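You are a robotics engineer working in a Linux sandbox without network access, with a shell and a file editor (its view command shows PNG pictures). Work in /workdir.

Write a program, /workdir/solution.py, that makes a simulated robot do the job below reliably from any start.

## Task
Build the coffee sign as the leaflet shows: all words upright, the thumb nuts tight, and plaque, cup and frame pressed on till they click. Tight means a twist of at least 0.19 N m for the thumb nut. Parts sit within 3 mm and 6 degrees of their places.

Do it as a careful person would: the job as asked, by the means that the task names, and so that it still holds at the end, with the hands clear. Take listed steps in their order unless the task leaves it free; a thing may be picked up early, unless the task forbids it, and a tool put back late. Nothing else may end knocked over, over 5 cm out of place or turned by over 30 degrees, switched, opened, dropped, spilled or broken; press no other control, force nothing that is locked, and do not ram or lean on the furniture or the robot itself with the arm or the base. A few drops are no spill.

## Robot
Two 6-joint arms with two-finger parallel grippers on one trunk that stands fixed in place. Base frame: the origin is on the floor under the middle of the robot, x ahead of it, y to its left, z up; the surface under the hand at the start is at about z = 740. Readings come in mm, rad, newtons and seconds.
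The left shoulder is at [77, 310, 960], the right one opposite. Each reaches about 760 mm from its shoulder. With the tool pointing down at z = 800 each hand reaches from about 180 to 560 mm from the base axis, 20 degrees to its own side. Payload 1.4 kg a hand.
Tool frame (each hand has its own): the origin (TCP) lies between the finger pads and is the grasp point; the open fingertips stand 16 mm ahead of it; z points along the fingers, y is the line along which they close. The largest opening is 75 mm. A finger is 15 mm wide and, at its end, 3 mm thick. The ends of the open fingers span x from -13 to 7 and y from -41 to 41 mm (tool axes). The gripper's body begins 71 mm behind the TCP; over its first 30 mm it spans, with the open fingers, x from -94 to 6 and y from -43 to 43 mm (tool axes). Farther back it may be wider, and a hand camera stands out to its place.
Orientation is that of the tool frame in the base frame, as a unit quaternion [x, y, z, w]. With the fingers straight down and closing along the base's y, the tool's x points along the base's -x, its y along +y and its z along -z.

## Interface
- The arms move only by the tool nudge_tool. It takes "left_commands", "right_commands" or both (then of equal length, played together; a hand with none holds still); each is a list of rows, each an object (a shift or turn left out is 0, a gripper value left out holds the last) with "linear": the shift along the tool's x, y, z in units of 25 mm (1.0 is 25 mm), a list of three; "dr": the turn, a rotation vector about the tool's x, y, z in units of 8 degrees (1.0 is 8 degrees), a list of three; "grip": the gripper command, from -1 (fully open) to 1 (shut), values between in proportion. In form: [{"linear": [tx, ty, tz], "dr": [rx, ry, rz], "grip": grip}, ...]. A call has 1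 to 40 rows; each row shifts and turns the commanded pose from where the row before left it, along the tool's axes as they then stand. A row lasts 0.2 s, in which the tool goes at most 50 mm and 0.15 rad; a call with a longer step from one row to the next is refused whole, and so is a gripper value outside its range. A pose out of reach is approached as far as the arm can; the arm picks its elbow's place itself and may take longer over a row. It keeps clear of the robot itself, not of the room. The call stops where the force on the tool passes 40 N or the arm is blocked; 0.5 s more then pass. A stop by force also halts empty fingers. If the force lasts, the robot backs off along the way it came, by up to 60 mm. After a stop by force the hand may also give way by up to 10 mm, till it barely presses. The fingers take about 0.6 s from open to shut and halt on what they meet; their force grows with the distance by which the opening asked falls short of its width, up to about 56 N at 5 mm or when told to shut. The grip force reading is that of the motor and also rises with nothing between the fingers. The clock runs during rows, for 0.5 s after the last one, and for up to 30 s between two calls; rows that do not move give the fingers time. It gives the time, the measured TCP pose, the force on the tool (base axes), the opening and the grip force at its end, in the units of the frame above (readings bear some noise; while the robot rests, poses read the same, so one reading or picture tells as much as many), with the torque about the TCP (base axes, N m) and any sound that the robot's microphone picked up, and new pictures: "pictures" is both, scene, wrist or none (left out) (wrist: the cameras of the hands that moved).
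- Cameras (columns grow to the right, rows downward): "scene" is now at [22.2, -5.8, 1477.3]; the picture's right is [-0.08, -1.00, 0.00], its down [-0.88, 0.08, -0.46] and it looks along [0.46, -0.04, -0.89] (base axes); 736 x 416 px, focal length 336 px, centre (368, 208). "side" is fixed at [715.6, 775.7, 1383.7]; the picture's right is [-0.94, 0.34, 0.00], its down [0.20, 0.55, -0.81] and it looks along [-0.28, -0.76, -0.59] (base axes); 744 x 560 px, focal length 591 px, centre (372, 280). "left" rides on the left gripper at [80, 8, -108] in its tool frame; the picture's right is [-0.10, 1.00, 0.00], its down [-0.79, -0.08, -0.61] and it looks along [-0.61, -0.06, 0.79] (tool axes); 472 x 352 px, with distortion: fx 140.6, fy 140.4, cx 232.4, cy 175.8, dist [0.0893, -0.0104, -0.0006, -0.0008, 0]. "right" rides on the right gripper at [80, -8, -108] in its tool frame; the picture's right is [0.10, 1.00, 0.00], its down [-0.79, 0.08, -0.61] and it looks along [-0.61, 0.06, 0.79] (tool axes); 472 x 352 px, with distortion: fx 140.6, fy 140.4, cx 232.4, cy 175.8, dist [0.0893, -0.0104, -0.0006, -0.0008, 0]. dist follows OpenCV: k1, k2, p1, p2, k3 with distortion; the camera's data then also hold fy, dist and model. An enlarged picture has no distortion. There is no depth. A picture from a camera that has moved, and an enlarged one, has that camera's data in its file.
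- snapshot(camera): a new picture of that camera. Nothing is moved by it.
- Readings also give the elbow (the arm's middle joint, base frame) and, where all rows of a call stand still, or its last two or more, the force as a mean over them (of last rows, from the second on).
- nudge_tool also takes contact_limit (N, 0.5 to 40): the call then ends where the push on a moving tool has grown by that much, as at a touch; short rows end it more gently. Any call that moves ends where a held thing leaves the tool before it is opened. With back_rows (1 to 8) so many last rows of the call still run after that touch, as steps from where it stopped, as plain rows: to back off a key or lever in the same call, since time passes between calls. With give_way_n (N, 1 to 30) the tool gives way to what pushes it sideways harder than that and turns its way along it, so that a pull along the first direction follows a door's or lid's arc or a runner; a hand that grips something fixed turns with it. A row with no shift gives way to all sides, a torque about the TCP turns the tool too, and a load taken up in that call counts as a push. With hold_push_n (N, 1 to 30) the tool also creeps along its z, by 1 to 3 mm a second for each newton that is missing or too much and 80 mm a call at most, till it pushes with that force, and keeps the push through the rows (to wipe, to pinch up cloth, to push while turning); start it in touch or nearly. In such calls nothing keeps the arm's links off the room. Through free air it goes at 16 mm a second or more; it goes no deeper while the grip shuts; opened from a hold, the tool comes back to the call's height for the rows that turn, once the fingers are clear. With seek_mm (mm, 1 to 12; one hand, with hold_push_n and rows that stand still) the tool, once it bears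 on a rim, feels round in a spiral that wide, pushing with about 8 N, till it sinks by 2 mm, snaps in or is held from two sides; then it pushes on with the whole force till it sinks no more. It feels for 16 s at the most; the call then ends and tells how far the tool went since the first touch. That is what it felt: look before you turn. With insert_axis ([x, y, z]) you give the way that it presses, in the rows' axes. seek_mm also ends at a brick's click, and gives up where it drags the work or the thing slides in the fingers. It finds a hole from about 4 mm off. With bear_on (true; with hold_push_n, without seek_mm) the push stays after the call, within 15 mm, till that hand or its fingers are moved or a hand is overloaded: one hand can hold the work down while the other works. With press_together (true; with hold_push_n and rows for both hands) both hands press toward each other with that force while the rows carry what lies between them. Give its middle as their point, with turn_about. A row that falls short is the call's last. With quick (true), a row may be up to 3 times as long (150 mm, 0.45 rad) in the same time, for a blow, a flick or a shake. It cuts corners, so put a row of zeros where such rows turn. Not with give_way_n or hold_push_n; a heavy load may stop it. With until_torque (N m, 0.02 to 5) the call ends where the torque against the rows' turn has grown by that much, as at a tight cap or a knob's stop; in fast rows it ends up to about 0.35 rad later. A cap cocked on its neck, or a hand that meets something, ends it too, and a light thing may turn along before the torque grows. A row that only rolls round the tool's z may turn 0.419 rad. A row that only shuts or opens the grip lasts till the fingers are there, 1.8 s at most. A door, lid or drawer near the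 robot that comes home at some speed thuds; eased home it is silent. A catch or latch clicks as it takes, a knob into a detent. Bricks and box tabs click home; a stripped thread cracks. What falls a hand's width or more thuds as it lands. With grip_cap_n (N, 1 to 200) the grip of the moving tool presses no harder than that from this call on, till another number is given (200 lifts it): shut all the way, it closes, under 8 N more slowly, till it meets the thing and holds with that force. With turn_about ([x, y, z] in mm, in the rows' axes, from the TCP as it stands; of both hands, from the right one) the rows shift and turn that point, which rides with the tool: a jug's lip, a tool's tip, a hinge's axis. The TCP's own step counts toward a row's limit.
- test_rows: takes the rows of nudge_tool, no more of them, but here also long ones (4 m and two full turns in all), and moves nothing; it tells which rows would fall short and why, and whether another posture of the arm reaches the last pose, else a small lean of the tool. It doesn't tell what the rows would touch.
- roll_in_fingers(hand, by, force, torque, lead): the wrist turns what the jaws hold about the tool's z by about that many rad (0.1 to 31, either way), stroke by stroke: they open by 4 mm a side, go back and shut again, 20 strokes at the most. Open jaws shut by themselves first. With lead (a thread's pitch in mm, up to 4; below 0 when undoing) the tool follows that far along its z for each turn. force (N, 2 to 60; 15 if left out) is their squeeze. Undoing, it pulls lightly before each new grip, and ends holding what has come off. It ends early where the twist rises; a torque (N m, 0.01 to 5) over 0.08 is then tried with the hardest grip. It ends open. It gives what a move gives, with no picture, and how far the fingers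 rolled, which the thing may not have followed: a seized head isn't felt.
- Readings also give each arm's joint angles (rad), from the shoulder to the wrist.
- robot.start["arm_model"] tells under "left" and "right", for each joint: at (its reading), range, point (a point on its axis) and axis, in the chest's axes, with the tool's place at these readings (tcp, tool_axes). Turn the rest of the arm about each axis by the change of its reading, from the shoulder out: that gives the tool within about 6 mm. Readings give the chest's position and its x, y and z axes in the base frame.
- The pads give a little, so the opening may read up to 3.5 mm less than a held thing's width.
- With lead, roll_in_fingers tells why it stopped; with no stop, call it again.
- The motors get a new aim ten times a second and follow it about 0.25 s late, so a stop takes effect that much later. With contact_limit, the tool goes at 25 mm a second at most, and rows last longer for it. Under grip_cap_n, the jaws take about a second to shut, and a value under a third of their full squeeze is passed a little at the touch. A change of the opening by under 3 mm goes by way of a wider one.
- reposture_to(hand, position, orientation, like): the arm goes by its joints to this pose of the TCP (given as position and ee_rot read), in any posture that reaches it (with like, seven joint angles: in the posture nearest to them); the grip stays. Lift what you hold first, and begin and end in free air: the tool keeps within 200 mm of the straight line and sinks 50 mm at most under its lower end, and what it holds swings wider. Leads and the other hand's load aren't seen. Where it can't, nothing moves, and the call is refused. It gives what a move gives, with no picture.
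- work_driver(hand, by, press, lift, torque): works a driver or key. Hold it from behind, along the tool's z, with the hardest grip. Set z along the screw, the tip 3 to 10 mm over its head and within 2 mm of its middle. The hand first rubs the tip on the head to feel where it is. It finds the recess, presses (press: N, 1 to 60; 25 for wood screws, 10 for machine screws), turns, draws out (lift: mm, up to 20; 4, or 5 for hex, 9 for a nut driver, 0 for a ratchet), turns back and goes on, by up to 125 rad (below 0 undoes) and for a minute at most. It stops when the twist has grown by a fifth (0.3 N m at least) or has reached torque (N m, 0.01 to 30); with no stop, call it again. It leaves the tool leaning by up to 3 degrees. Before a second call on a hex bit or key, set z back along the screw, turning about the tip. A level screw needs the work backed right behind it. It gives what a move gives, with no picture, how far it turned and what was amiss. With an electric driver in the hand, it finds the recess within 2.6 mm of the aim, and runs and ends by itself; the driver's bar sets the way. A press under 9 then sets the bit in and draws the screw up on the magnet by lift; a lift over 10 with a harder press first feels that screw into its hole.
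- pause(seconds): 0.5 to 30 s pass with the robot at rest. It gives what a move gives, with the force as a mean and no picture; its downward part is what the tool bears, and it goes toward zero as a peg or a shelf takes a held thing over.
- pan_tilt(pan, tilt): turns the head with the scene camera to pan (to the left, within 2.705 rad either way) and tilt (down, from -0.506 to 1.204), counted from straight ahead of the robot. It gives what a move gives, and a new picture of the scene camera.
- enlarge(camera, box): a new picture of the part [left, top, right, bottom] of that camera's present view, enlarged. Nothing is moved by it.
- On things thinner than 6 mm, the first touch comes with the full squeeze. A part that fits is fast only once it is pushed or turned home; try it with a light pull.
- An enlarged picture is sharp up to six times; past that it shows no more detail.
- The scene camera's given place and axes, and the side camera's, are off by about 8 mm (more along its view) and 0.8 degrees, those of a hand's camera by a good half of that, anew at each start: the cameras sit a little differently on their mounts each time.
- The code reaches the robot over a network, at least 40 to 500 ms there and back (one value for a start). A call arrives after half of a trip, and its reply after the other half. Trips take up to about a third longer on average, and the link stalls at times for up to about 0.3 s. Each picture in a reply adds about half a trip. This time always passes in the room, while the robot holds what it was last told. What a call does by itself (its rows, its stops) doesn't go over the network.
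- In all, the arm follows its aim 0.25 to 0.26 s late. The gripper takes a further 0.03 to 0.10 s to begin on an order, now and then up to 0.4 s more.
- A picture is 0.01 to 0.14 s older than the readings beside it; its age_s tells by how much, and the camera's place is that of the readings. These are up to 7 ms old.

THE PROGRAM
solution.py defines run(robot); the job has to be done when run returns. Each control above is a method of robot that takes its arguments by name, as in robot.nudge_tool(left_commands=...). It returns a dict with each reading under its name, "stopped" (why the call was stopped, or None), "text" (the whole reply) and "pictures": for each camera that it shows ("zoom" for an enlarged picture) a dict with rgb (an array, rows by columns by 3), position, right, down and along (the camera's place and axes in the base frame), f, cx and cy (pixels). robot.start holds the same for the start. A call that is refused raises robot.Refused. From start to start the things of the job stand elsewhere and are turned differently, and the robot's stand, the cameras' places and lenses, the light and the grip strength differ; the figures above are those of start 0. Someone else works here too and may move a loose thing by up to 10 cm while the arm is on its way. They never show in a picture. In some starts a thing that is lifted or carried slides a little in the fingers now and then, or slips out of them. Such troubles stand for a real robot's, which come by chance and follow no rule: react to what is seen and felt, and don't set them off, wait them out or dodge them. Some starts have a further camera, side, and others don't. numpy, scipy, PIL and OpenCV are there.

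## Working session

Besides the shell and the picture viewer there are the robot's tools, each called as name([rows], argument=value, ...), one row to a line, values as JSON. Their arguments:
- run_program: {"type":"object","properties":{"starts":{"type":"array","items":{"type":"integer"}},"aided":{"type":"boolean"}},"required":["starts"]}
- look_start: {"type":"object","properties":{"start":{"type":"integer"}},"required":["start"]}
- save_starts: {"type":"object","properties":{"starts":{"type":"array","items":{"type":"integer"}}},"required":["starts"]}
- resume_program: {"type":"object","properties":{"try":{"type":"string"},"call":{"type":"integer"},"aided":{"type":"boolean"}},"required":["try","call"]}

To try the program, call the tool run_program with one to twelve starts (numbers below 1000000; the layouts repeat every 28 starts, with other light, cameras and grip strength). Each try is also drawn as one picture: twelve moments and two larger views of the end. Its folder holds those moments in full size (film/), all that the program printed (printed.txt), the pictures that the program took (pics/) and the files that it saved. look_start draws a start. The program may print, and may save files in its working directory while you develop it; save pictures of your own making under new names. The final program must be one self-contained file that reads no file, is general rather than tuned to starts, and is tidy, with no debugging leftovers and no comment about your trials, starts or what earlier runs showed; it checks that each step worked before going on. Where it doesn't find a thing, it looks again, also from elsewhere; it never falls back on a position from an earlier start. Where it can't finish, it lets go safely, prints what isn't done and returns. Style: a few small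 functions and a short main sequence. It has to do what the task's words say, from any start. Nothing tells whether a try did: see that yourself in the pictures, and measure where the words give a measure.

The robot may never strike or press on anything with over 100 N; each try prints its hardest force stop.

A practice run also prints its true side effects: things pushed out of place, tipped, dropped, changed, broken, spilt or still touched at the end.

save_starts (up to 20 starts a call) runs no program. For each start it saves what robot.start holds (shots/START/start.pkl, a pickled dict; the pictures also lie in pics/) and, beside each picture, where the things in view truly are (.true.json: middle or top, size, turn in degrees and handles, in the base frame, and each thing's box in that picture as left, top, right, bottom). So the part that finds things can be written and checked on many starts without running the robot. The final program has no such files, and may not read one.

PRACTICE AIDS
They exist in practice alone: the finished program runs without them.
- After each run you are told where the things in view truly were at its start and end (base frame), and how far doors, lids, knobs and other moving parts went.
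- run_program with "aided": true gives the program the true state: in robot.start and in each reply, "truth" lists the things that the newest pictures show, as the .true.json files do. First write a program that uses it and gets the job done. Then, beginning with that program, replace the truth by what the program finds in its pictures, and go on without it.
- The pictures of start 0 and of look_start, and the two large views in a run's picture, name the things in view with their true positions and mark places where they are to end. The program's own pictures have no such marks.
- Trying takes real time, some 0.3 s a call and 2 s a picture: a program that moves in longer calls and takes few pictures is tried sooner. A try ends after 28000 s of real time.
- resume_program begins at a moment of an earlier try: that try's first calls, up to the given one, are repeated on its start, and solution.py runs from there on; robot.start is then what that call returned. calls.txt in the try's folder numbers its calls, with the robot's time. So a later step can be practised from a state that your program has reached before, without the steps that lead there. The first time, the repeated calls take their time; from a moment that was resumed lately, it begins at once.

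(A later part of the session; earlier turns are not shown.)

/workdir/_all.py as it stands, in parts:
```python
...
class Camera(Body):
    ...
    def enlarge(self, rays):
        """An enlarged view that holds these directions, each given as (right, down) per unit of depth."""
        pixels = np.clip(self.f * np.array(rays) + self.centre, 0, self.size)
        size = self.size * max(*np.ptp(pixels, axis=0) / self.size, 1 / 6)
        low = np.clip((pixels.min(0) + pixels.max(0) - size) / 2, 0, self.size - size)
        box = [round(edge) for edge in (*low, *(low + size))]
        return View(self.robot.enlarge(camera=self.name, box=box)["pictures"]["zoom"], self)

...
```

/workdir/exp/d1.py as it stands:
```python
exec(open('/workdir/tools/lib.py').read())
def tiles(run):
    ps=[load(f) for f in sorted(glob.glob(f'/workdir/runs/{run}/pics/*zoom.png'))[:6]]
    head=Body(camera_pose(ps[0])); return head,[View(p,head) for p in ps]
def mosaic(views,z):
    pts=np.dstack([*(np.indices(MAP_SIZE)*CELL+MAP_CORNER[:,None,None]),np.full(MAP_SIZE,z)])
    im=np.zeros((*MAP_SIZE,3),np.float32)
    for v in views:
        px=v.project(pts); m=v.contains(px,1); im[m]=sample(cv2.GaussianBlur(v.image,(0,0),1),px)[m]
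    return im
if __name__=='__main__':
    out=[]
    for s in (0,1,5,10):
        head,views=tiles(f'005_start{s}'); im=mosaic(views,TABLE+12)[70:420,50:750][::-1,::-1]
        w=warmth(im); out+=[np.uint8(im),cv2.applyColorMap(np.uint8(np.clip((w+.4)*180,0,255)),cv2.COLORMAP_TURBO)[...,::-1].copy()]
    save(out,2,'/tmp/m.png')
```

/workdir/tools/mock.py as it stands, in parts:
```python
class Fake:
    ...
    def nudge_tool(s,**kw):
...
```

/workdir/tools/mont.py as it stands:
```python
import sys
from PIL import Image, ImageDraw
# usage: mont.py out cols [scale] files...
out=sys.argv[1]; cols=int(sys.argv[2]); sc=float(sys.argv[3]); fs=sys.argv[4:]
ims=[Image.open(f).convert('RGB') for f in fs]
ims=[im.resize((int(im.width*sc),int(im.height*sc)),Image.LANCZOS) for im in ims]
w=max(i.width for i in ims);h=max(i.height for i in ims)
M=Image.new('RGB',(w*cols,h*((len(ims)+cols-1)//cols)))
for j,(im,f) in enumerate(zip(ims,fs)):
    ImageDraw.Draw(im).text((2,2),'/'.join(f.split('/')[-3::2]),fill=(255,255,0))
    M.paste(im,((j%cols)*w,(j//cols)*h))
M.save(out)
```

```bash
cd /workdir; diff -r bak/src_038 bak/src_039 | grep '^[<>]' | cut -c1-170 | head -70; sed -n 1085,1235p runs/039_start168/calls.txt | awk '{printf "%s:%s%s ", $1,$2,substr($4,1,1)}'; python3 tools/mont.py pics/a.png 3 0.8 runs/039_start167/pics/274[3-6]_zoom.png runs/039_start168/film/*[01][01]*.png 2>&1 | tail -1; ls runs/039_start168/film
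```

```text
< """Builds the coffee tag sign: tags, thumb nuts, plaque, cup and frame, in the leaflet's order.
> """Builds the coffee tag sign in the leaflet's order: tags, thumb nuts, cup, plaque and frame.
> 
> Everything is located by fitting the edges of simple solid models to enlarged pictures; the same fits correct the
> soft arms' readings. Each part is lined up over its pins by the hand's camera, and is checked by sight, by its click
> or by the twist that it takes. The main sequence is at the end of the file.
< Everything is located by fitting the edges of simple solid models to enlarged pictures.
<     def extent(self, body):
<         """How long a body's visible edges are in the pictures (px)."""
<         return sum(t.span.sum() for t in self.traces if t.body is body)
< 
>     def extent(self, body): return sum(t.span.sum() for t in self.traces if t.body is body)  #DEV
<         slopes = np.column_stack([*(adjoint(inv(tool) @ joint)[:, 3:] @ axis for joint, axis in zip(joints, JOINT_AXES)),
<                                   adjoint(inv(tool) @ pose(shoulder(self.side))), np.eye(6)])
>         by_joint = [adjoint(inv(tool) @ joint)[:, 3:] @ axis for joint, axis in zip(joints, JOINT_AXES)]
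>         slopes = np.column_stack([*by_joint, adjoint(inv(tool) @ pose(shoulder(self.side))), np.eye(6)])
<         guesses = (raised(guess, 18) for guess in Overview(self.views, THICK + 18).guesses(shape, footprints(known, 30)))
>         higher = Overview(self.views, THICK + 18)
>         guesses = (raised(guess, 18) for guess in higher.guesses(shape, footprints(known, 30)))
>         self.retries = 0
<         """Joint angles that lead to a pose, with the hand drawn in and lifted as far as it takes to clear everything."""
>         """Joint angles that lead to a pose, the hand drawn in and lifted as far as it takes to clear everything."""
<             fit = Fit(views, bench.things, {bench.head: spread(8, 0.8), **doubts}, reach=14 if shape is BOARD else 5)
>             fit = (  #DEV
>             Fit(views, bench.things, {bench.head: spread(8, 0.8), **doubts}, reach=14 if shape is BOARD else 5)
>             )  #DEV
<     """What it costs to hold a thing at each of some places, by each arm (rows) and each grip (columns)."""
>     """What it costs to hold a thing at each of some places, by each arm (rows) and each grip (columns).
> 
>     The costs are shaken up when a step keeps failing, so that it is tried in other ways.
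>     """
<     return np.where(room > 0.04, grips.costs + (np.maximum(0.4 - room, 0) / 0.18) ** 2, BLOCKED)
>     shake = np.random.default_rng(bench.retries).uniform(0, 1.5 * max(bench.retries - 1, 0), room.shape[-2:])
>     return np.where(room > 0.04, grips.costs + shake + (np.maximum(0.4 - room, 0) / 0.18) ** 2, BLOCKED)
<     arm, number = cheapest(bench, board, grip_costs(bench, board, board.pose, handle) + reach_costs(bench, handle, goal))
>     costs = grip_costs(bench, board, board.pose, handle) + reach_costs(bench, handle, goal)
>     arm, number = cheapest(bench, board, costs)
<     """Which way, and how far, a part that rests on its pins has to slide; a short rail slips off a long one downhill."""
>     """Which way and how far a part that rests on its pins has to slide; a short rail slips off a long one downhill."""
<     """Pushes the held part down to an allowed height over its seat, sliding it where it sticks; tells if it got there."""
>     """Pushes the held part to an allowed height over its seat, sliding it where it sticks; tells if it got there."""
<     if part.shape is not TAG:
<         (tighten if part.shape is NUT else press_home)(bench, part)
>     if part.shape is NUT:
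>         tighten(bench, part)
>     elif part.shape in OVER_PEGS:
>         press_home(bench, part)
< 
< 
< def regroup(bench):
<     """After a mishap: lifts the hands clear, finds everything again and lays down what a hand still holds."""
<     for arm in bench.arms:
<         if arm.held and abs(arm.opening - GRIPS[arm.held.shape].width) < 5:
<             arm.trim(1)
<             arm.glide(hovering(arm.tool.pose), pace=5)
<         elif not arm.parked:
<             if arm.held:
<                 arm.held.come_loose()
<             withdraw(arm, arm.opening + SPARE_OPENING)
<     survey(bench)
<     for arm in bench.arms:
<         if arm.held:
<             there = seat_costs(bench, arm.held).min(0)
<             here = np.full(there.shape, BLOCKED)
<             here[bench.arms.index(arm), arm.grip_number()] = 0
<             lay_down(bench, arm, stopover(bench, arm.held, here, there)[2], surveyed=True)
<             survey(bench)
< 
< 
< def attempt(bench, step, *arguments, tries=5):
1085:2358.8e 1086:2359.0e 1087:2363.0n 1088:2365.8n 1089:2368.7n 1090:2371.5n 1091:2374.4n 1092:2377.2n 1093:2380.1n 1094:2380.2e 1095:2380.5e 1096:2384.3n 1097:2387.2n 1098:2390.0n 1099:2392.9n 1100:2395.7n 1101:2398.7n 1102:2401.6n 1103:2401.7e 1104:2401.9e 1105:2405.7n 1106:2408.6n 1107:2411.4n 1108:2414.3n 1109:2417.1n 1110:2420.0n 1111:2420.1e 1112:2420.4e 1113:2422.6n 1114:2423.8n 1115:2425.1n 1116:2426.3n 1117:2427.6n 1118:2428.8n 1119:2430.1n 1120:2431.3n 1121:2432.6n 1122:2433.7n 1123:2433.8e 1124:2434.0e 1125:2436.1n 1126:2437.5n 1127:2437.7e 1128:2445.9n 1129:2452.0n 1130:2452.9n 1131:2453.0e 1132:2456.3n 1133:2459.2n 1134:2462.0n 1135:2464.9n 1136:2467.7n 1137:2467.9e 1138:2470.2n 1139:2471.5n 1140:2472.7n 1141:2474.0n 1142:2475.2n 1143:2476.5n 1144:2477.8n 1145:2479.0n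 1146:2480.1n 1147:2480.9n 1148:2482.2n 1149:2484.1n 1150:2484.9n 1151:2485.1e 1152:2488.6n 1153:2491.4n 1154:2491.6e 1155:2493.9n 1156:2495.2n 1157:2496.4n 1158:2497.7n 1159:2499.0n 1160:2500.2n 1161:2501.3n 1162:2502.1n 1163:2503.4n 1164:2505.3n 1165:2506.1n 1166:2506.3e 1167:2509.6n 1168:2512.5n 1169:2515.3n 1170:2515.5e 1171:2517.9n 1172:2519.2n 1173:2520.4n 1174:2521.7n 1175:2522.9n 1176:2524.2n 1177:2525.5n 1178:2526.7n 1179:2527.8n 1180:2528.6n 1181:2529.9n 1182:2531.8n 1183:2532.7n 1184:2532.8e 1185:2536.2n 1186:2539.1n 1187:2539.2e 1188:2541.7n 1189:2542.9n 1190:2544.2n 1191:2545.5n 1192:2546.7n 1193:2548.0n 1194:2549.0n 1195:2549.9n 1196:2551.2n 1197:2553.1n 1198:2553.9n 1199:2554.1e 1200:2557.4n 1201:2560.2n 1202:2563.1n 1203:2566.0n 1204:2566.1e 1205:2568.5n 1206:2569.7n 1207:2571.0n 1208:2572.2n 1209:2573.5n 1210:2574.7n 1211:2576.0n 1212:2577.2n 1213:2578.3n 1214:2579.2n 1215:2580.4n 1216:2582.3n 1217:2583.2n 1218:2583.3e 1219:2586.7n 1220:2589.5n 1221:2589.7e 1222:2592.1n 1223:2593.4n 1224:2594.6n 1225:2595.9n 1226:2597.2n 1227:2598.4n 1228:2599.5n 1229:2600.3n 1230:2601.6n 1231:2602.6n 1232:2603.5n 1233:2609.6n 1234:2610.7p 1235:2610.9e 00_0s.png
01_91s.png
02_192s.png
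03_381s.png
04_746s.png
05_1027s.png
06_1569s.png
07_2152s.png
08_2750s.png
09_2929s.png
10_3260s.png
11_3437s.png
```

View /workdir/pics/a.png

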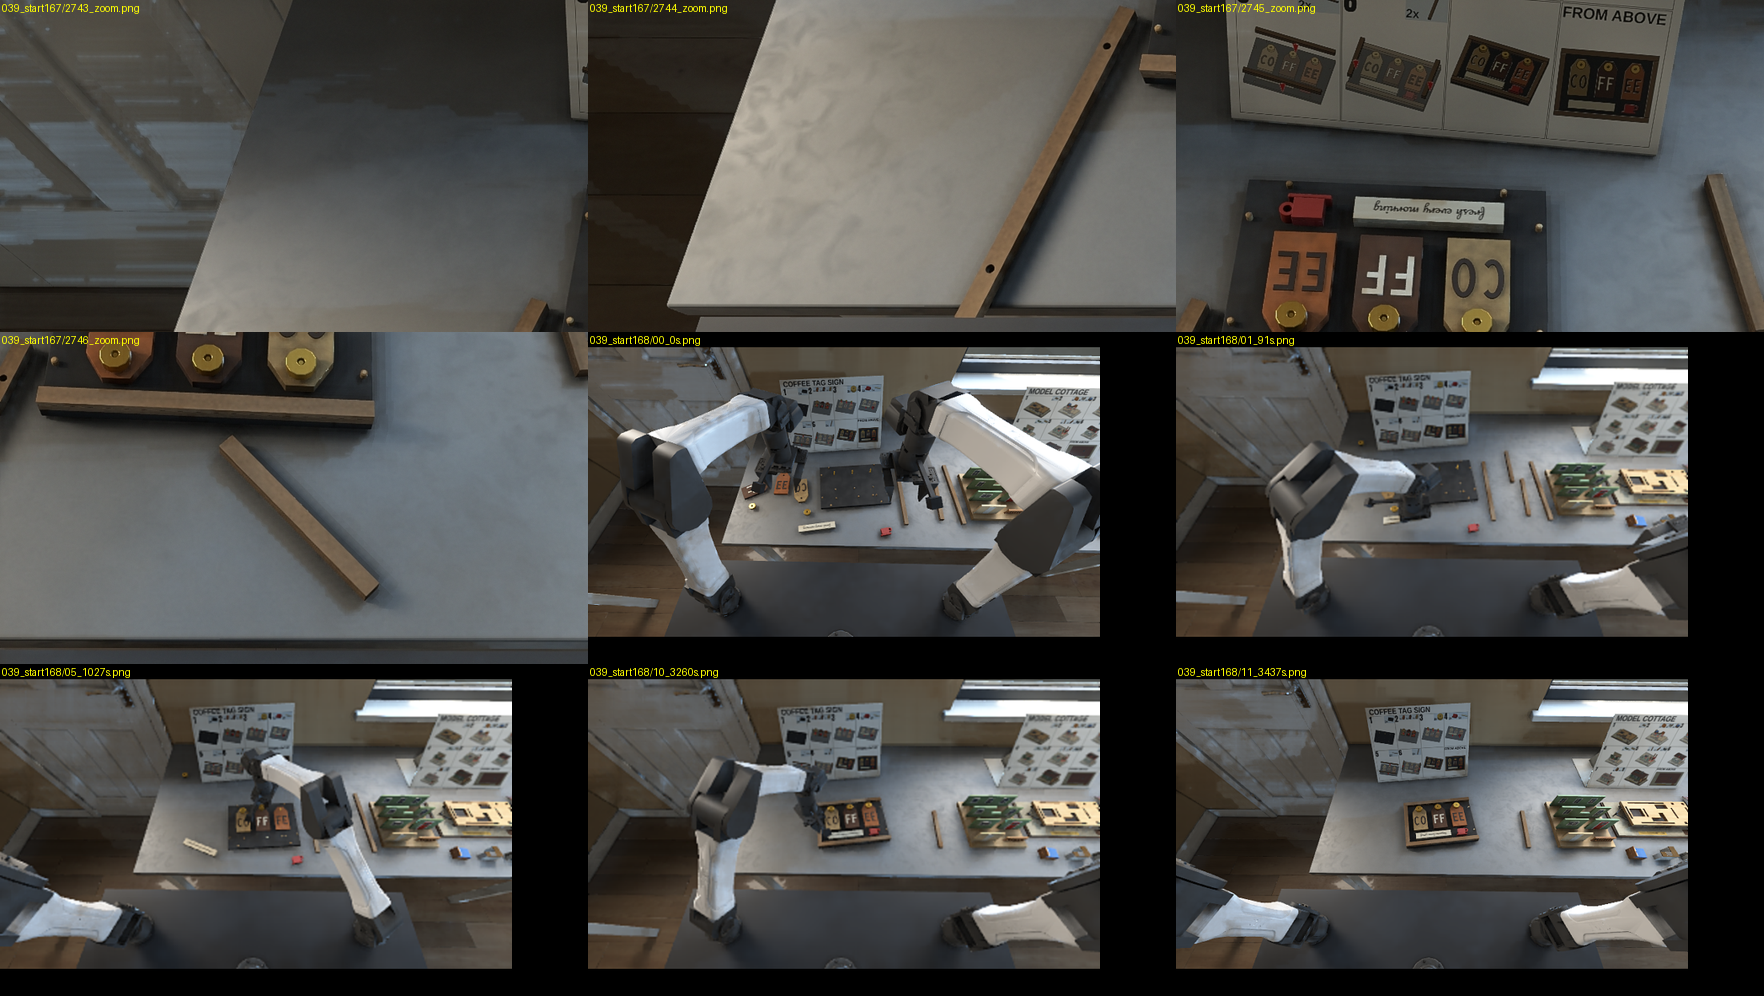

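```bash
cd /workdir; ls -d runs/0[23]*_start* | tr '\n' ' '; cat > solution.py <<'E'
import numpy as np, time
from scipy.spatial.transform import Rotation
def run(robot):
    r=robot.start
    hand='left' if 9<r['left_opening']<17 else 'right'
    def show(tag,r):
        print(tag,r[hand+'_position'],r[hand+'_ft_force'],r[hand+'_opening'],' | '.join(l for l in r['text'].split('\n') if not l.startswith(('time_s','left_','right_','chest','head pan','left joints','right joints','truth')))[:200]); return r
    def txt(tag,r): print(tag,r['text'][:1500])
    show('start',r)
    R=Rotation.from_quat(r[hand+'_ee_rot']).as_matrix()
    def up(d,n=1): return robot.nudge_tool(**{hand+'_commands':[{'linear':(R.T@[0,0,d/25/n]).tolist()}]*n})
    def grip(g): return robot.nudge_tool(**{hand+'_commands':[{'grip':g}]})
    txt('e1',robot.enlarge(camera=hand,box=[56,7,408,268])); txt('e2',robot.enlarge(camera='scene',box=[250,150,450,263])); time.sleep(1)
    show('open',grip(1-24/37.5)); show('up',up(30,4)); txt('e3',robot.enlarge(camera=hand,box=[56,7,408,268]))
    show('down',up(-26,6)); show('shut',grip(1))
    for k in range(8): show('pull',up(3,2))
    robot.enlarge(camera='scene',box=[250,150,450,263])
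E
(OMP_NUM_THREADS=1 nohup python3 exp/c1.py $(cd runs; ls -d 035_* 038_* 039_*) > /tmp/c1.log 2>&1 &)
```

```text
runs/020_start8 runs/021_start8 runs/022_start10 runs/022_start29 runs/022_start32 runs/022_start48 runs/023_start48 runs/024_start48 runs/025_start48 runs/026_start56 runs/026_start57 runs/026_start66 runs/026_start67 runs/026_start68 runs/026_start73 runs/026_start75 runs/026_start83 runs/027_start56 runs/027_start58 runs/027_start59 runs/027_start60 runs/027_start61 runs/027_start66 runs/027_start68 runs/027_start69 runs/027_start72 runs/027_start73 runs/027_start75 runs/027_start81 runs/028_start102 runs/028_start105 runs/028_start106 runs/028_start90 runs/028_start91 runs/028_start93 runs/028_start98 runs/028_start99 runs/029_start18 runs/029_start2 runs/029_start23 runs/029_start7 runs/030_start18 runs/030_start2 runs/030_start23 runs/030_start7 runs/031_start108 runs/031_start115 runs/031_start116 runs/031_start118 runs/031_start121 runs/031_start123 runs/031_start125 runs/031_start126 runs/031_start127 runs/031_start128 runs/031_start129 runs/031_start131 runs/032_start0 runs/032_start1 runs/032_start10 runs/032_start12 runs/032_start2 runs/032_start5 runs/032_start7 runs/032_start8 runs/033_start0 runs/033_start1 runs/033_start10 runs/033_start12 runs/033_start2 runs/033_start5 runs/033_start7 runs/033_start8 runs/034_start5 runs/035_start140 runs/035_start141 runs/035_start142 runs/035_start143 runs/035_start144 runs/035_start145 runs/035_start146 runs/035_start147 runs/035_start148 runs/035_start149 runs/035_start150 runs/035_start151 runs/036_start140 runs/037_start140 runs/038_start152 runs/038_start153 runs/038_start154 runs/038_start155 runs/038_start156 runs/038_start157 runs/038_start158 runs/038_start159 runs/038_start160 runs/038_start161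 runs/038_start162 runs/038_start163 runs/039_start164 runs/039_start165 runs/039_start166 runs/039_start167 runs/039_start168 runs/039_start169 runs/039_start170 runs/039_start171 runs/039_start172 runs/039_start173 runs/039_start174 runs/039_start175 
```

resume_program(try="039_start168", call=1122)

```text
start 168: the program ran to its end; ended at 2449 s after 16 calls; force stops 0; side effects: cs short1 is still touched; cs nut1 does not stay where it was left; cs tag0 does not stay where it was left; cs short1 does not stay where it was left; picture: runs/040_start168/film.png
truly, at the start (base frame, mm): sign board middle [504.0, -41.0, 758.0], turned -84.0 degrees; letter tag middle [472.0, 178.0, 745.0], turned 100.0 degrees; letter tag middle [477.0, 365.0, 745.0], turned -151.0 degrees; letter tag middle [508.0, 260.0, 745.0], turned -89.0 degrees; long frame rail middle [471.0, -235.0, 747.0], turned 2.0 degrees; short frame rail middle [437.0, -382.0, 747.0], turned -93.0 degrees; long frame rail middle [476.0, -451.0, 747.0], turned -177.0 degrees; short frame rail middle [589.0, -343.0, 747.0], turned -90.0 degrees; word plaque middle [314.0, 98.0, 747.0], turned 99.0 degrees; cup ornament middle [301.0, -159.0, 747.0], turned -76.0 degrees; thumb nut middle [373.0, 140.0, 747.0], turned -177.0 degrees; thumb nut middle [394.0, 359.0, 747.0], turned 174.0 degrees; thumb nut middle [714.0, 333.0, 747.0], turned -5.0 degrees
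truly, at the end (base frame, mm): sign board middle [461.0, -33.0, 766.0], turned -83.0 degrees; letter tag middle [470.0, 46.0, 771.0], turned -83.0 degrees; letter tag middle [480.0, -31.0, 767.0], turned -83.0 degrees; letter tag middle [490.0, -108.0, 762.0], turned -83.0 degrees; long frame rail middle [553.0, -22.0, 769.0], turned 97.0 degrees; short frame rail middle [437.0, -382.0, 747.0], turned -93.0 degrees; long frame rail middle [369.0, -45.0, 769.0], turned -83.0 degrees; short frame rail middle [445.0, 98.0, 776.0], turned -83.0 degrees; word plaque middle [396.0, -9.0, 770.0], turned -83.0 degrees; cup ornament middle [409.0, -121.0, 764.0], turned -83.0 degrees; thumb nut middle [518.0, -27.0, 779.0], turned 87.0 degrees; thumb nut middle [508.0, 51.0, 784.0], turned 117.0 degrees; thumb nut middle [528.0, -104.0, 775.0], turned -109.0 degrees; leaflet middle [793.0, 50.0, 873.0], turned -84.0 degrees
start [438.5, 107.7, 778.1] [-3.8, -1.7, 2.1] 14.2 
e1 1.44 times; it has an f, cx and cy of its own
e2 3.68 times; it has an f, cx and cy of its own
open [439.3, 108.4, 778.5] [2.6, 3.8, 3.1] 24.3 
up [439.7, 108.4, 803.3] [-2.0, -2.6, -1.1] 24.2 
e3 1.44 times; it has an f, cx and cy of its own
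down [439.8, 108.2, 782.8] [0.3, -0.3, 2.0] 24.2 
shut [439.8, 108.3, 782.0] [-5.1, -5.6, 0.6] 14.0 heard: snap
pull [440.0, 109.0, 782.6] [-5.6, -6.2, -2.7] 14.0 
pull [440.2, 109.1, 783.7] [-5.3, -6.5, -3.6] 14.0 
pull [440.5, 109.4, 784.8] [-2.1, -3.3, -5.4] 14.0 
pull [440.3, 109.5, 785.9] [0.2, 0.1, -6.2] 14.0 
pull [440.3, 109.8, 788.7] [1.2, -0.2, -8.0] 14.0 
pull [440.1, 109.9, 790.9] [0.7, -1.3, -7.8] 14.1 
pull [439.8, 110.4, 795.8] [-1.6, -2.3, -7.0] 14.1 
pull [439.8, 111.2, 799.5] [-3.0, -4.5, -6.9] 14.2
```

```bash
cd /workdir; cp bak/final_039.py solution.py; cat /tmp/c1.log; grep -h -i "mishap" runs/02[6-9]_*/printed.txt runs/03[0-9]_*/printed.txt | sed -E 's/(CO|FF|EE|upper|lower|left|right) (tag|nut|rail)/\2/' | sort | uniq -c | sort -rn | head -30; grep -H -E "(rail|cup|plaque) slipped" runs/0[23]*/printed.txt | cut -c1-90; for f in $(grep -l "pop" runs/03*/log.txt); do echo $f; grep -E "heard|^reach|^fetch" $f | grep -B2 -A4 pop | cut -c1-22 | tr '\n' '|'; echo; done
```

```text
     32 Mishap: the rail does not go on its pins.
     20 Mishap: test drop of rail.
     19 Mishap: no hand can get at the rail.
     18 Mishap: test drop of tag.
     17 Mishap: the nut slipped out of the fingers.
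     17 Mishap: the board was not found.
     15 Mishap: no hand can get at the tag.
     14 Mishap: no hand can get at the nut.
     13 Mishap: the work has got out of the left hand's reach.
     12 Mishap: the rail is not where it should be.
     12 Mishap: the rail does not click home.
     11 Mishap: the cup is not where it should be.
     10 Mishap: test drop of nut.
      9 Mishap: the nut is not where it should be.
      9 Mishap: the fingers missed the plaque.
      8 Mishap: the tag slipped out of the fingers.
      8 Mishap: the left arm was stopped on its way.
      6 Mishap: the tag is not where it should be.
      6 Mishap: the board is not where it should be.
      6 Mishap: test.
      5 Mishap: the cup does not click home.
      5 Mishap: no hand can get at the cup.
      4 Mishap: the fingers missed the nut.
      4 Mishap: test drop of plaque.
      4 Mishap: test drop of cup.
      4 Mishap: no hand can get at the plaque.
      3 Mishap: the rail slipped out of the fingers.
      3 Mishap: the plaque is not where it should be.
      3 Mishap: the fingers missed the tag.
      3 Mishap: row 1 steps farther than a row can; nothing moved.
runs/027_start75/printed.txt:Mishap: the plaque slipped out of the fingers.
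runs/027_start75/printed.txt:Mishap: the plaque slipped out of the fingers.
runs/039_start167/printed.txt:Mishap: the upper rail slipped out of the fingers.
runs/039_start167/printed.txt:Mishap: the upper rail slipped out of the fingers.
runs/039_start167/printed.txt:Mishap: the lower rail slipped out of the fingers.
runs/031_start108/log.txt
reach cup right [ 368.|    heard: snap|    heard: pop|    heard: pop|reach cup right [ 395.|    heard: snap|fetch plaque 0.0 0.0 0|reach plaque right [ 4|
runs/033_start12/log.txt
reach cup right [351.3|    heard: snap|    heard: pop|fetch plaque 0.0 2.08 |reach plaque left [514|    heard: snap|fetch upper rail 4.64 |
runs/033_start8/log.txt
fetch lower rail 1.0 3|reach lower rail right|    heard: pop|    heard: snap|    heard: pop|    heard: snap|fetch left rail 0.64 0|reach left rail right |fetch left rail 0.0 0.|
runs/038_start155/log.txt
reach lower rail right|    heard: snap|    heard: pop|reach lower rail left |    heard: snap|reach lower rail right|fetch left rail 1.35 0|
runs/038_start158/log.txt
reach left rail left [|    heard: snap|    heard: pop|reach left rail left [|    heard: snap|reach left rail left [|fetch right rail 0.0 0|
runs/038_start159/log.txt
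fetch lower rail 0.16 |reach lower rail right|    heard: pop|reach lower rail left |    heard: snap|reach lower rail left |fetch left rail 0.0 0.|
runs/038_start162/log.txt
reach left rail right |    heard: snap|    heard: pop|reach left rail left [|    heard: snap|reach left rail left [|fetch right rail 0.0 0|
```

```bash
cd /workdir; cat src/b_shape.py; sed -n 80,227p src/d_fit.py
```

```text
# ---------------------------------------------------------------- solid models

WARM, DARK, LIGHT, PLAIN, FINGER = range(5)     # how a surface differs from what is seen behind it


def circle(x, y, radius, corners=16):
    angles = np.arange(corners) * 2 * np.pi / corners
    return np.c_[x + radius * np.cos(angles), y + radius * np.sin(angles)]


def rectangle(x0, x1, y0, y1):
    return np.array([(x0, y0), (x1, y0), (x1, y1), (x0, y1)], float)


def prism(outline, *heights):
    return np.array([(x, y, z) for z in heights for x, y in outline], float)


def hull_edges(corners):
    """The edges of a convex solid: both ends and the normals of the two faces that meet there."""
    hull = ConvexHull(corners)
    for face, neighbours in enumerate(hull.neighbors):
        for k, other in enumerate(neighbours):
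            normals = hull.equations[[face, other], :3]
            if face < other and normals[0] @ normals[1] < 0.9999:
                yield (*corners[np.delete(hull.simplices[face], k)], *normals[np.argsort(-normals[:, 2])])


def hole_edges(centre, radius, turn=(0, 0, 0)):
    """The edges round a hole that opens upward, or as it is turned."""
    mouth = pose(centre, turn)
    rim = apply(mouth, prism(circle(0, 0, radius, 24), 0))
    for a, b in zip(rim, np.roll(rim, 1, axis=0)):
        yield a, b, mouth[:3, 2], unit(centre - (a + b) / 2)


class Shape:
    """Convex solids, each given as (corners, shade), with round holes; keeps points along their edges."""

    def __init__(self, solids, holes=(), spacing=2.0):
        edges = [(edge, shade, k) for k, (corners, shade) in enumerate(solids) for edge in hull_edges(corners)]
        edges += [(edge, LIGHT, -1) for hole in holes for edge in hole_edges(*hole)]
        rows = []
        for (a, b, upper, lower), shade, k in edges:
            count = max(1, round(length(b - a) / spacing))
            rows += [np.r_[a + (b - a) * (i + 0.5) / count, (b - a) / count, upper, lower, shade, k]
                     for i in range(count)]
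        rows = np.array(rows)
        self.points, self.steps, self.upper, self.lower = np.split(rows[:, :12], 4, axis=1)
        self.shade, self.solid = rows[:, 12:].T.astype(int)
        self.solids = [corners for corners, _ in solids]
        self.faces = [np.unique(ConvexHull(corners).equations.round(5), axis=0) for corners in self.solids]
        self.corners = np.vstack(self.solids)
        self.outline = self.corners[ConvexHull(self.corners[:, :2]).vertices, :2]

    def hides(self, eye, points, margin):
        """Which points lie behind the shape, grown by the margin, as seen from the eye."""
        hidden = np.zeros(len(points), bool)
        rays = eye - points
        for corners, faces in zip(self.solids, self.faces):
            middle = corners.mean(0)
            near = np.flatnonzero(length(np.cross(middle - points, unit(rays)))
                                  < length(corners - middle).max() + 2 * abs(margin))
            gap = points[near] @ faces[:, :3].T + faces[:, 3] - margin
            rate = rays[near] @ faces[:, :3].T + 1e-9
            enter = np.where(rate < 0, -gap / rate, 0).max(1, initial=0)
            leave = np.where(rate > 0, -gap / rate, 1).min(1, initial=1)
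            hidden[near] |= enter < leave
        return hidden

    def edges_seen(self, eye):
        """The edge points that show from the eye, and whether each lies on the shape's outline."""
        rays = eye - self.points
        upper, lower = (rays * self.upper).sum(1) > 0, (rays * self.lower).sum(1) > 0
        sharp = (self.upper * self.lower).sum(1) < 0.5
        seen = np.flatnonzero((upper != lower) | (upper & sharp))
        beside = self.points[seen] + (0.7, 0.7, -0.15) * unit(self.upper[seen] + self.lower[seen])
        seen = seen[np.where(self.solid[seen] < 0, upper[seen], ~self.hides(eye, beside, -0.05))]
        return seen, (upper != lower)[seen]


                           shape.lower[seen] + shape.upper[seen], shape.lower[seen])
        outward = view.project(points + 0.1 * outward @ T[:3, :3].T) - self.pixels
        self.across = unit(along) @ np.array([[0, 1], [-1, 0]])
        self.across *= np.where((self.across * outward).sum(1) < 0, -1, 1)[:, None]
        self.span *= np.where(shape.shade[seen] == DARK, np.where(shape.points[seen, 2] < 1, 0.1, 0.5), 1)
        self.span *= outer | (shape.shade[seen] != FINGER)
        self.shade = np.where(outer | (shape.solid[seen] < 0), shape.shade[seen], PLAIN)

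    def find_edges(self, reach):
        """Sets offsets and merits: where the strongest few edges cross each point's normal, and how good they are."""
        steps = np.arange(-reach, reach + 1.0)
        line = self.pixels[:, None] + steps[:, None] * self.across[:, None]
        side = (self.across @ np.array([[0, 1.2], [-1.2, 0]]))[:, None]
        colour = sum(sample(self.view.image, line + k * side) for k in (-1, 0, 1)) / 3
        slope = length(np.gradient(colour, axis=1))
        inner, outer = np.roll(colour, 2, axis=1), np.roll(colour, -2, axis=1)
        warmer, lighter = warmth(inner) - warmth(outer), lightness(inner) - lightness(outer)
        if (self.shade == WARM).any():
            usual = np.median(warmth(colour[self.shade == WARM, reach - 3]))
            warmer = np.minimum(warmer, warmth(inner) - usual + 0.25)
        cue = np.choose(self.shade[:, None],
                        [warmer / 0.08, 0.7 - lighter, np.maximum(lighter, warmer) / 0.08, 0.7 + lighter, 1])
        contrast = (slope - np.minimum(np.roll(slope, 3, axis=1), np.roll(slope, -3, axis=1))) / (length(colour) + 40)
        merit = contrast ** 2 / (contrast ** 2 + 0.03 ** 2) * np.clip(cue, 0.15, 1)
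        merit *= (slope == ndimage.maximum_filter1d(slope, 5, axis=1)) & (abs(steps) < reach - 1)
        before, after = np.roll(slope, 1, axis=1), np.roll(slope, -1, axis=1)
        fine = np.clip(0.5 * (after - before) / np.maximum(2 * slope - before - after, 1e-6), -0.5, 0.5)
        best = np.argsort(-merit, axis=1)[:, :5]
        self.offsets = np.take_along_axis(steps + fine, best, axis=1)
        self.merits = np.take_along_axis(merit, best, axis=1)

    def points(self):
        return apply(self.body.pose, self.body.shape.points[self.seen])

    def match(self, blur):
        """For each point the distance to its likeliest edge (px), and the belief that it has one."""
        moved = ((self.view.project(self.points()) - self.pixels) * self.across).sum(1)
        gaps = self.offsets - moved[:, None]
        odds = self.merits * np.exp(-0.5 * (gaps / blur) ** 2)
        best = np.arange(len(gaps)), odds.argmax(1)
        return gaps[best], odds[best] / (odds[best] + 0.15) * 1.15

    def slopes(self, mover, way):
        """How far each point goes along a way in the picture (px) for each of a body's six small motions."""
        sign = self.body.rides_on(mover) - self.view.camera.rides_on(mover)
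        if not sign:
            return np.zeros((len(way), 6))
        camera, points = self.view.camera.pose, self.points()
        p = apply(inv(camera), points)
        pull = np.c_[way, -(way * p[:, :2]).sum(1) / p[:, 2]] * self.view.f / p[:, 2:]
        pull = pull @ camera[:3, :3].T @ mover.pose[:3, :3]
        return sign * np.c_[pull, np.cross(apply(inv(mover.pose), points), pull)]


def traces_of(views, bodies, screens):
    traces = [Trace(view, body, [*bodies, *screens, *view.screens]) for view in views for body in bodies]
    return [trace for trace in traces if len(trace.seen)]


def search(view, bodies, mover, doubt, screens=()):
    """Coarse alignment: tries many poses of one body and keeps that whose outlines part the colours best."""
    traces = [t for t in traces_of([view], bodies, screens) if t.body.rides_on(mover) != view.camera.rides_on(mover)]
    if not traces:
        return
    pixels, across, shade, span = (np.concatenate([getattr(t, key) for t in traces])
                                   for key in ("pixels", "across", "shade", "span"))
    flow = np.stack([np.vstack([t.slopes(mover, way + 0 * t.pixels) for t in traces]) for way in np.eye(2)], 1)
    random, root = np.random.default_rng(0), np.linalg.cholesky(doubt)
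    odds = span * (shade != PLAIN) + 1e-6
    some = random.choice(len(odds), 250, p=odds / odds.sum())
    fields = np.dstack([warmth(view.image), lightness(view.image)])
    tries = random.normal(size=(4000, 6)) * 1.3
    for blur in (8, 8, 5, 5, 3, 3, 2, 1.5):
        soft = cv2.GaussianBlur(fields, (0, 0), blur)
        moved = pixels[some] + np.einsum("pak,tk->tpa", flow[some] @ root, tries, optimize=True)
        steps = sample(soft, moved - blur * across[some]) - sample(soft, moved + blur * across[some])
        steps = np.tanh((steps * np.float32([(8, 0), (0, -4), (6, 4), (0, 0), (0, 4)])[shade[some]]).sum(2))
        scores = np.where(shade[some] == FINGER, abs(steps), steps).mean(1) - 0.004 * (tries ** 2).sum(1)
        best = tries[np.argsort(-scores)[:60]]
        parents, plus, minus = best[random.integers(len(best), size=(3, 1200))]
        tries = np.r_[best, parents + (plus - minus) * random.uniform(0, 0.7, (1200, 1))]
    mover.local = mover.local @ untwist(root @ best[0])


class Fit:
    """Moves the free bodies till the models' edges lie on the pictures' edges.

    free gives each body that may move the covariance (in its own axes) of its present pose;
    screens only hide things; reach is how far off the edges may be at first (px).
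    """

    def __init__(self, views, bodies, free, screens=(), reach=12):
        self.free = list(free)
        self.priors = [body.local.copy() for body in free]
        self.information = self.firmness = linalg.block_diag(*map(inv, free.values()))
        blur = reach / 2
        while True:
            self.traces = traces_of(views, bodies, screens)
            for trace in self.traces:
                trace.find_edges(int(2.5 * blur) + 4)
            for shrink in (1, 1, 0.8, 0.65, 0.5) if free else ():
                self.step(max(blur * shrink, 0.8))
            if blur <= 1.5:
                break
            blur = max(blur / 2.5, 1.0)

    def step(self, blur):
        drift = np.concatenate([twist(inv(prior) @ body.local) for prior, body in zip(self.priors, self.free)])
        self.information, pull = self.firmness, -self.firmness @ drift
        for trace in self.traces:
            gaps, belief = trace.match(blur)
            slopes = np.hstack([trace.slopes(body, trace.across) for body in self.free])
            weighted = slopes.T * belief * trace.span / (8 * blur ** 2)
            self.information, pull = self.information + weighted @ slopes, pull + weighted @ gaps
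        for body, six in zip(self.free, np.linalg.solve(self.information, pull).reshape(-1, 6)):
            body.local = body.local @ untwist(six)

    def support(self, body):
        """The share of the visible edges of a body, and of what rides on it, that the pictures confirm."""
        traces = [t for t in self.traces if t.body.rides_on(body)]
        return sum(t.match(1.0)[1] @ t.span for t in traces) / (sum(t.span.sum() for t in traces) + 10)

    def quality(self, body):
        """Half the support, half how much of the body's outline has the right colours, its sides counting alike."""
        shares = np.zeros((2, 4))
        for t in self.traces:
            if t.body.rides_on(body):
                x, y, _ = (body.shape.upper + body.shape.lower)[t.seen].T
                sides, spans = (np.arctan2(y, x) * 2 / np.pi).round().astype(int) % 4, t.span * (t.shade != PLAIN)
                shares += np.bincount(sides, spans * (t.match(1.2)[1] > 0.75), 4), np.bincount(sides, spans, 4)
        return (self.support(body) + np.average(shares[0] / (shares[1] + 1), weights=np.clip(shares[1], 1, 20))) / 2

    def extent(self, body): return sum(t.span.sum() for t in self.traces if t.body is body)  #DEV
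    def covariance(self, body):
        k = 6 * self.free.index(body)
        return np.linalg.inv(self.information)[k:k + 6, k:k + 6]


def spread(shift, turn):
    """The covariance of a pose that may be off by so many mm and degrees."""
    return np.diag(np.r_[np.ones(3) * shift, np.ones(3) * turn * DEG] ** 2)


def sliding(shift, turn):
    """The spread of a thing that lies flat on the table."""
    return spread((shift, shift, 0.001), (0.0001, 0.0001, turn))
```

```bash
cd /workdir; sed -n 865,895p runs/039_start167/calls.txt | awk '{printf "%s:%s%s ", $1,$2,substr($4,1,1)}'; echo;  sed -n 1135,1148p runs/039_start167/calls.txt | awk '{printf "%s:%s%s ", $1,$2,substr($4,1,1)}'; echo; sed -n 1965,2020p runs/039_start167/calls.txt | awk '{printf "%s:%s%s ", $1,$2,substr($4,1,1)}'; echo; sed -n 2640,2668p runs/039_start167/calls.txt | awk '{printf "%s:%s%s ", $1,$2,substr($4,1,1)}'; cd runs/039_start167/pics; python3 /workdir/tools/mont.py /workdir/pics/a.png 4 0.62 957_zoom.png 958_scene.png 961_zoom.png 1172_zoom.png 1194_scene.png 1213_zoom.png 1214_scene.png 1426_scene.png 1655_scene.png 2051_zoom.png 2053_scene.png 2063_scene.png 2073_scene.png 2091_scene.png 2741_zoom.png 2742_scene.png
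```

```text
865:1898.0n 866:1901.0n 867:1901.1e 868:1903.6n 869:1904.9n 870:1906.2n 871:1907.5n 872:1908.8n 873:1910.1n 874:1911.4n 875:1912.7n 876:1914.0n 877:1914.8n 878:1916.2n 879:1922.9n 880:1927.3n 881:1928.4n 882:1928.5e 883:1932.0n 884:1934.9n 885:1935.1e 886:1937.3n 887:1938.4n 888:1940.3n 889:1943.4n 890:1944.5n 891:1945.4n 892:1951.2n 893:1952.4p 894:1952.7e 895:1953.0e 
1135:2311.2n 1136:2311.4e 1137:2315.0n 1138:2317.9n 1139:2318.1e 1140:2320.2n 1141:2321.3n 1142:2323.2n 1143:2324.2n 1144:2325.3n 1145:2326.2n 1146:2330.9n 1147:2332.1p 1148:2332.4e 
1965:3570.0n 1966:3571.3n 1967:3572.6n 1968:3574.0n 1969:3575.3n 1970:3576.6n 1971:3577.9n 1972:3579.0n 1973:3579.2e 1974:3579.5e 1975:3582.9n 1976:3584.7n 1977:3593.6n 1978:3596.3n 1979:3597.5p 1980:3597.8e 1981:3598.1e 1982:3598.3e 1983:3598.6e 1984:3598.9e 1985:3599.2e 1986:3609.8n 1987:3610.7n 1988:3614.0n 1989:3615.2p 1990:3615.4e 1991:3615.8e 1992:3616.0e 1993:3616.3e 1994:3616.6e 1995:3616.9e 1996:3627.4n 1997:3628.3n 1998:3631.5n 1999:3632.7p 2000:3633.0e 2001:3633.3e 2002:3633.6e 2003:3633.9e 2004:3634.2e 2005:3634.5e 2006:3646.7n 2007:3646.9e 2008:3650.2n 2009:3653.1n 2010:3656.0n 2011:3657.3n 2012:3658.6n 2013:3659.7n 2014:3660.8n 2015:3662.4n 2016:3668.6n 2017:3669.8p 2018:3670.1e 2019:3670.4e 2020:3670.7e 
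2640:4568.5n 2641:4569.8n 2642:4571.2n 2643:4572.3n 2644:4573.8n 2645:4579.9n 2646:4581.1p 2647:4581.4e 2648:4581.7e 2649:4582.0e 2650:4582.3e 2651:4582.6e 2652:4582.9e 2653:4589.2n 2654:4590.1n 2655:4590.3e 2656:4593.5n 2657:4596.4n 2658:4596.6e 2659:4598.8n 2660:4599.9n 2661:4601.8n 2662:4607.8n 2663:4609.2n 2664:4610.1n 2665:4615.6n 2666:4616.8p 2667:4617.1e 2668:4617.4e Traceback (most recent call last):
  File "/workdir/tools/mont.py", line 5, in <module>
    ims=[Image.open(f).convert('RGB') for f in fs]
         ~~~~~~~~~~^^^
    fp = builtins.open(filename, "rb")
FileNotFoundError: [Errno 2] No such file or directory: '957_zoom.png'
```

View /workdir/pics/a.png

```text
read_image /workdir/pics/a.png failed: ret.returncode=1, ret.stderr=b'convert: the picture is 1600x8640 pixels; each side may be at most 4096\n'
```

```bash
cd /workdir/runs/039_start167/pics; cp /workdir/pics/a.png /workdir/pics/clutter_old.png; python3 /workdir/tools/mont.py /workdir/pics/a.png 3 0.75 958_scene.png 1174_scene.png 1194_scene.png 1214_scene.png 1655_scene.png 2053_scene.png 2063_scene.png 2722_scene.png 2742_scene.png
```

```text
(no output)
```

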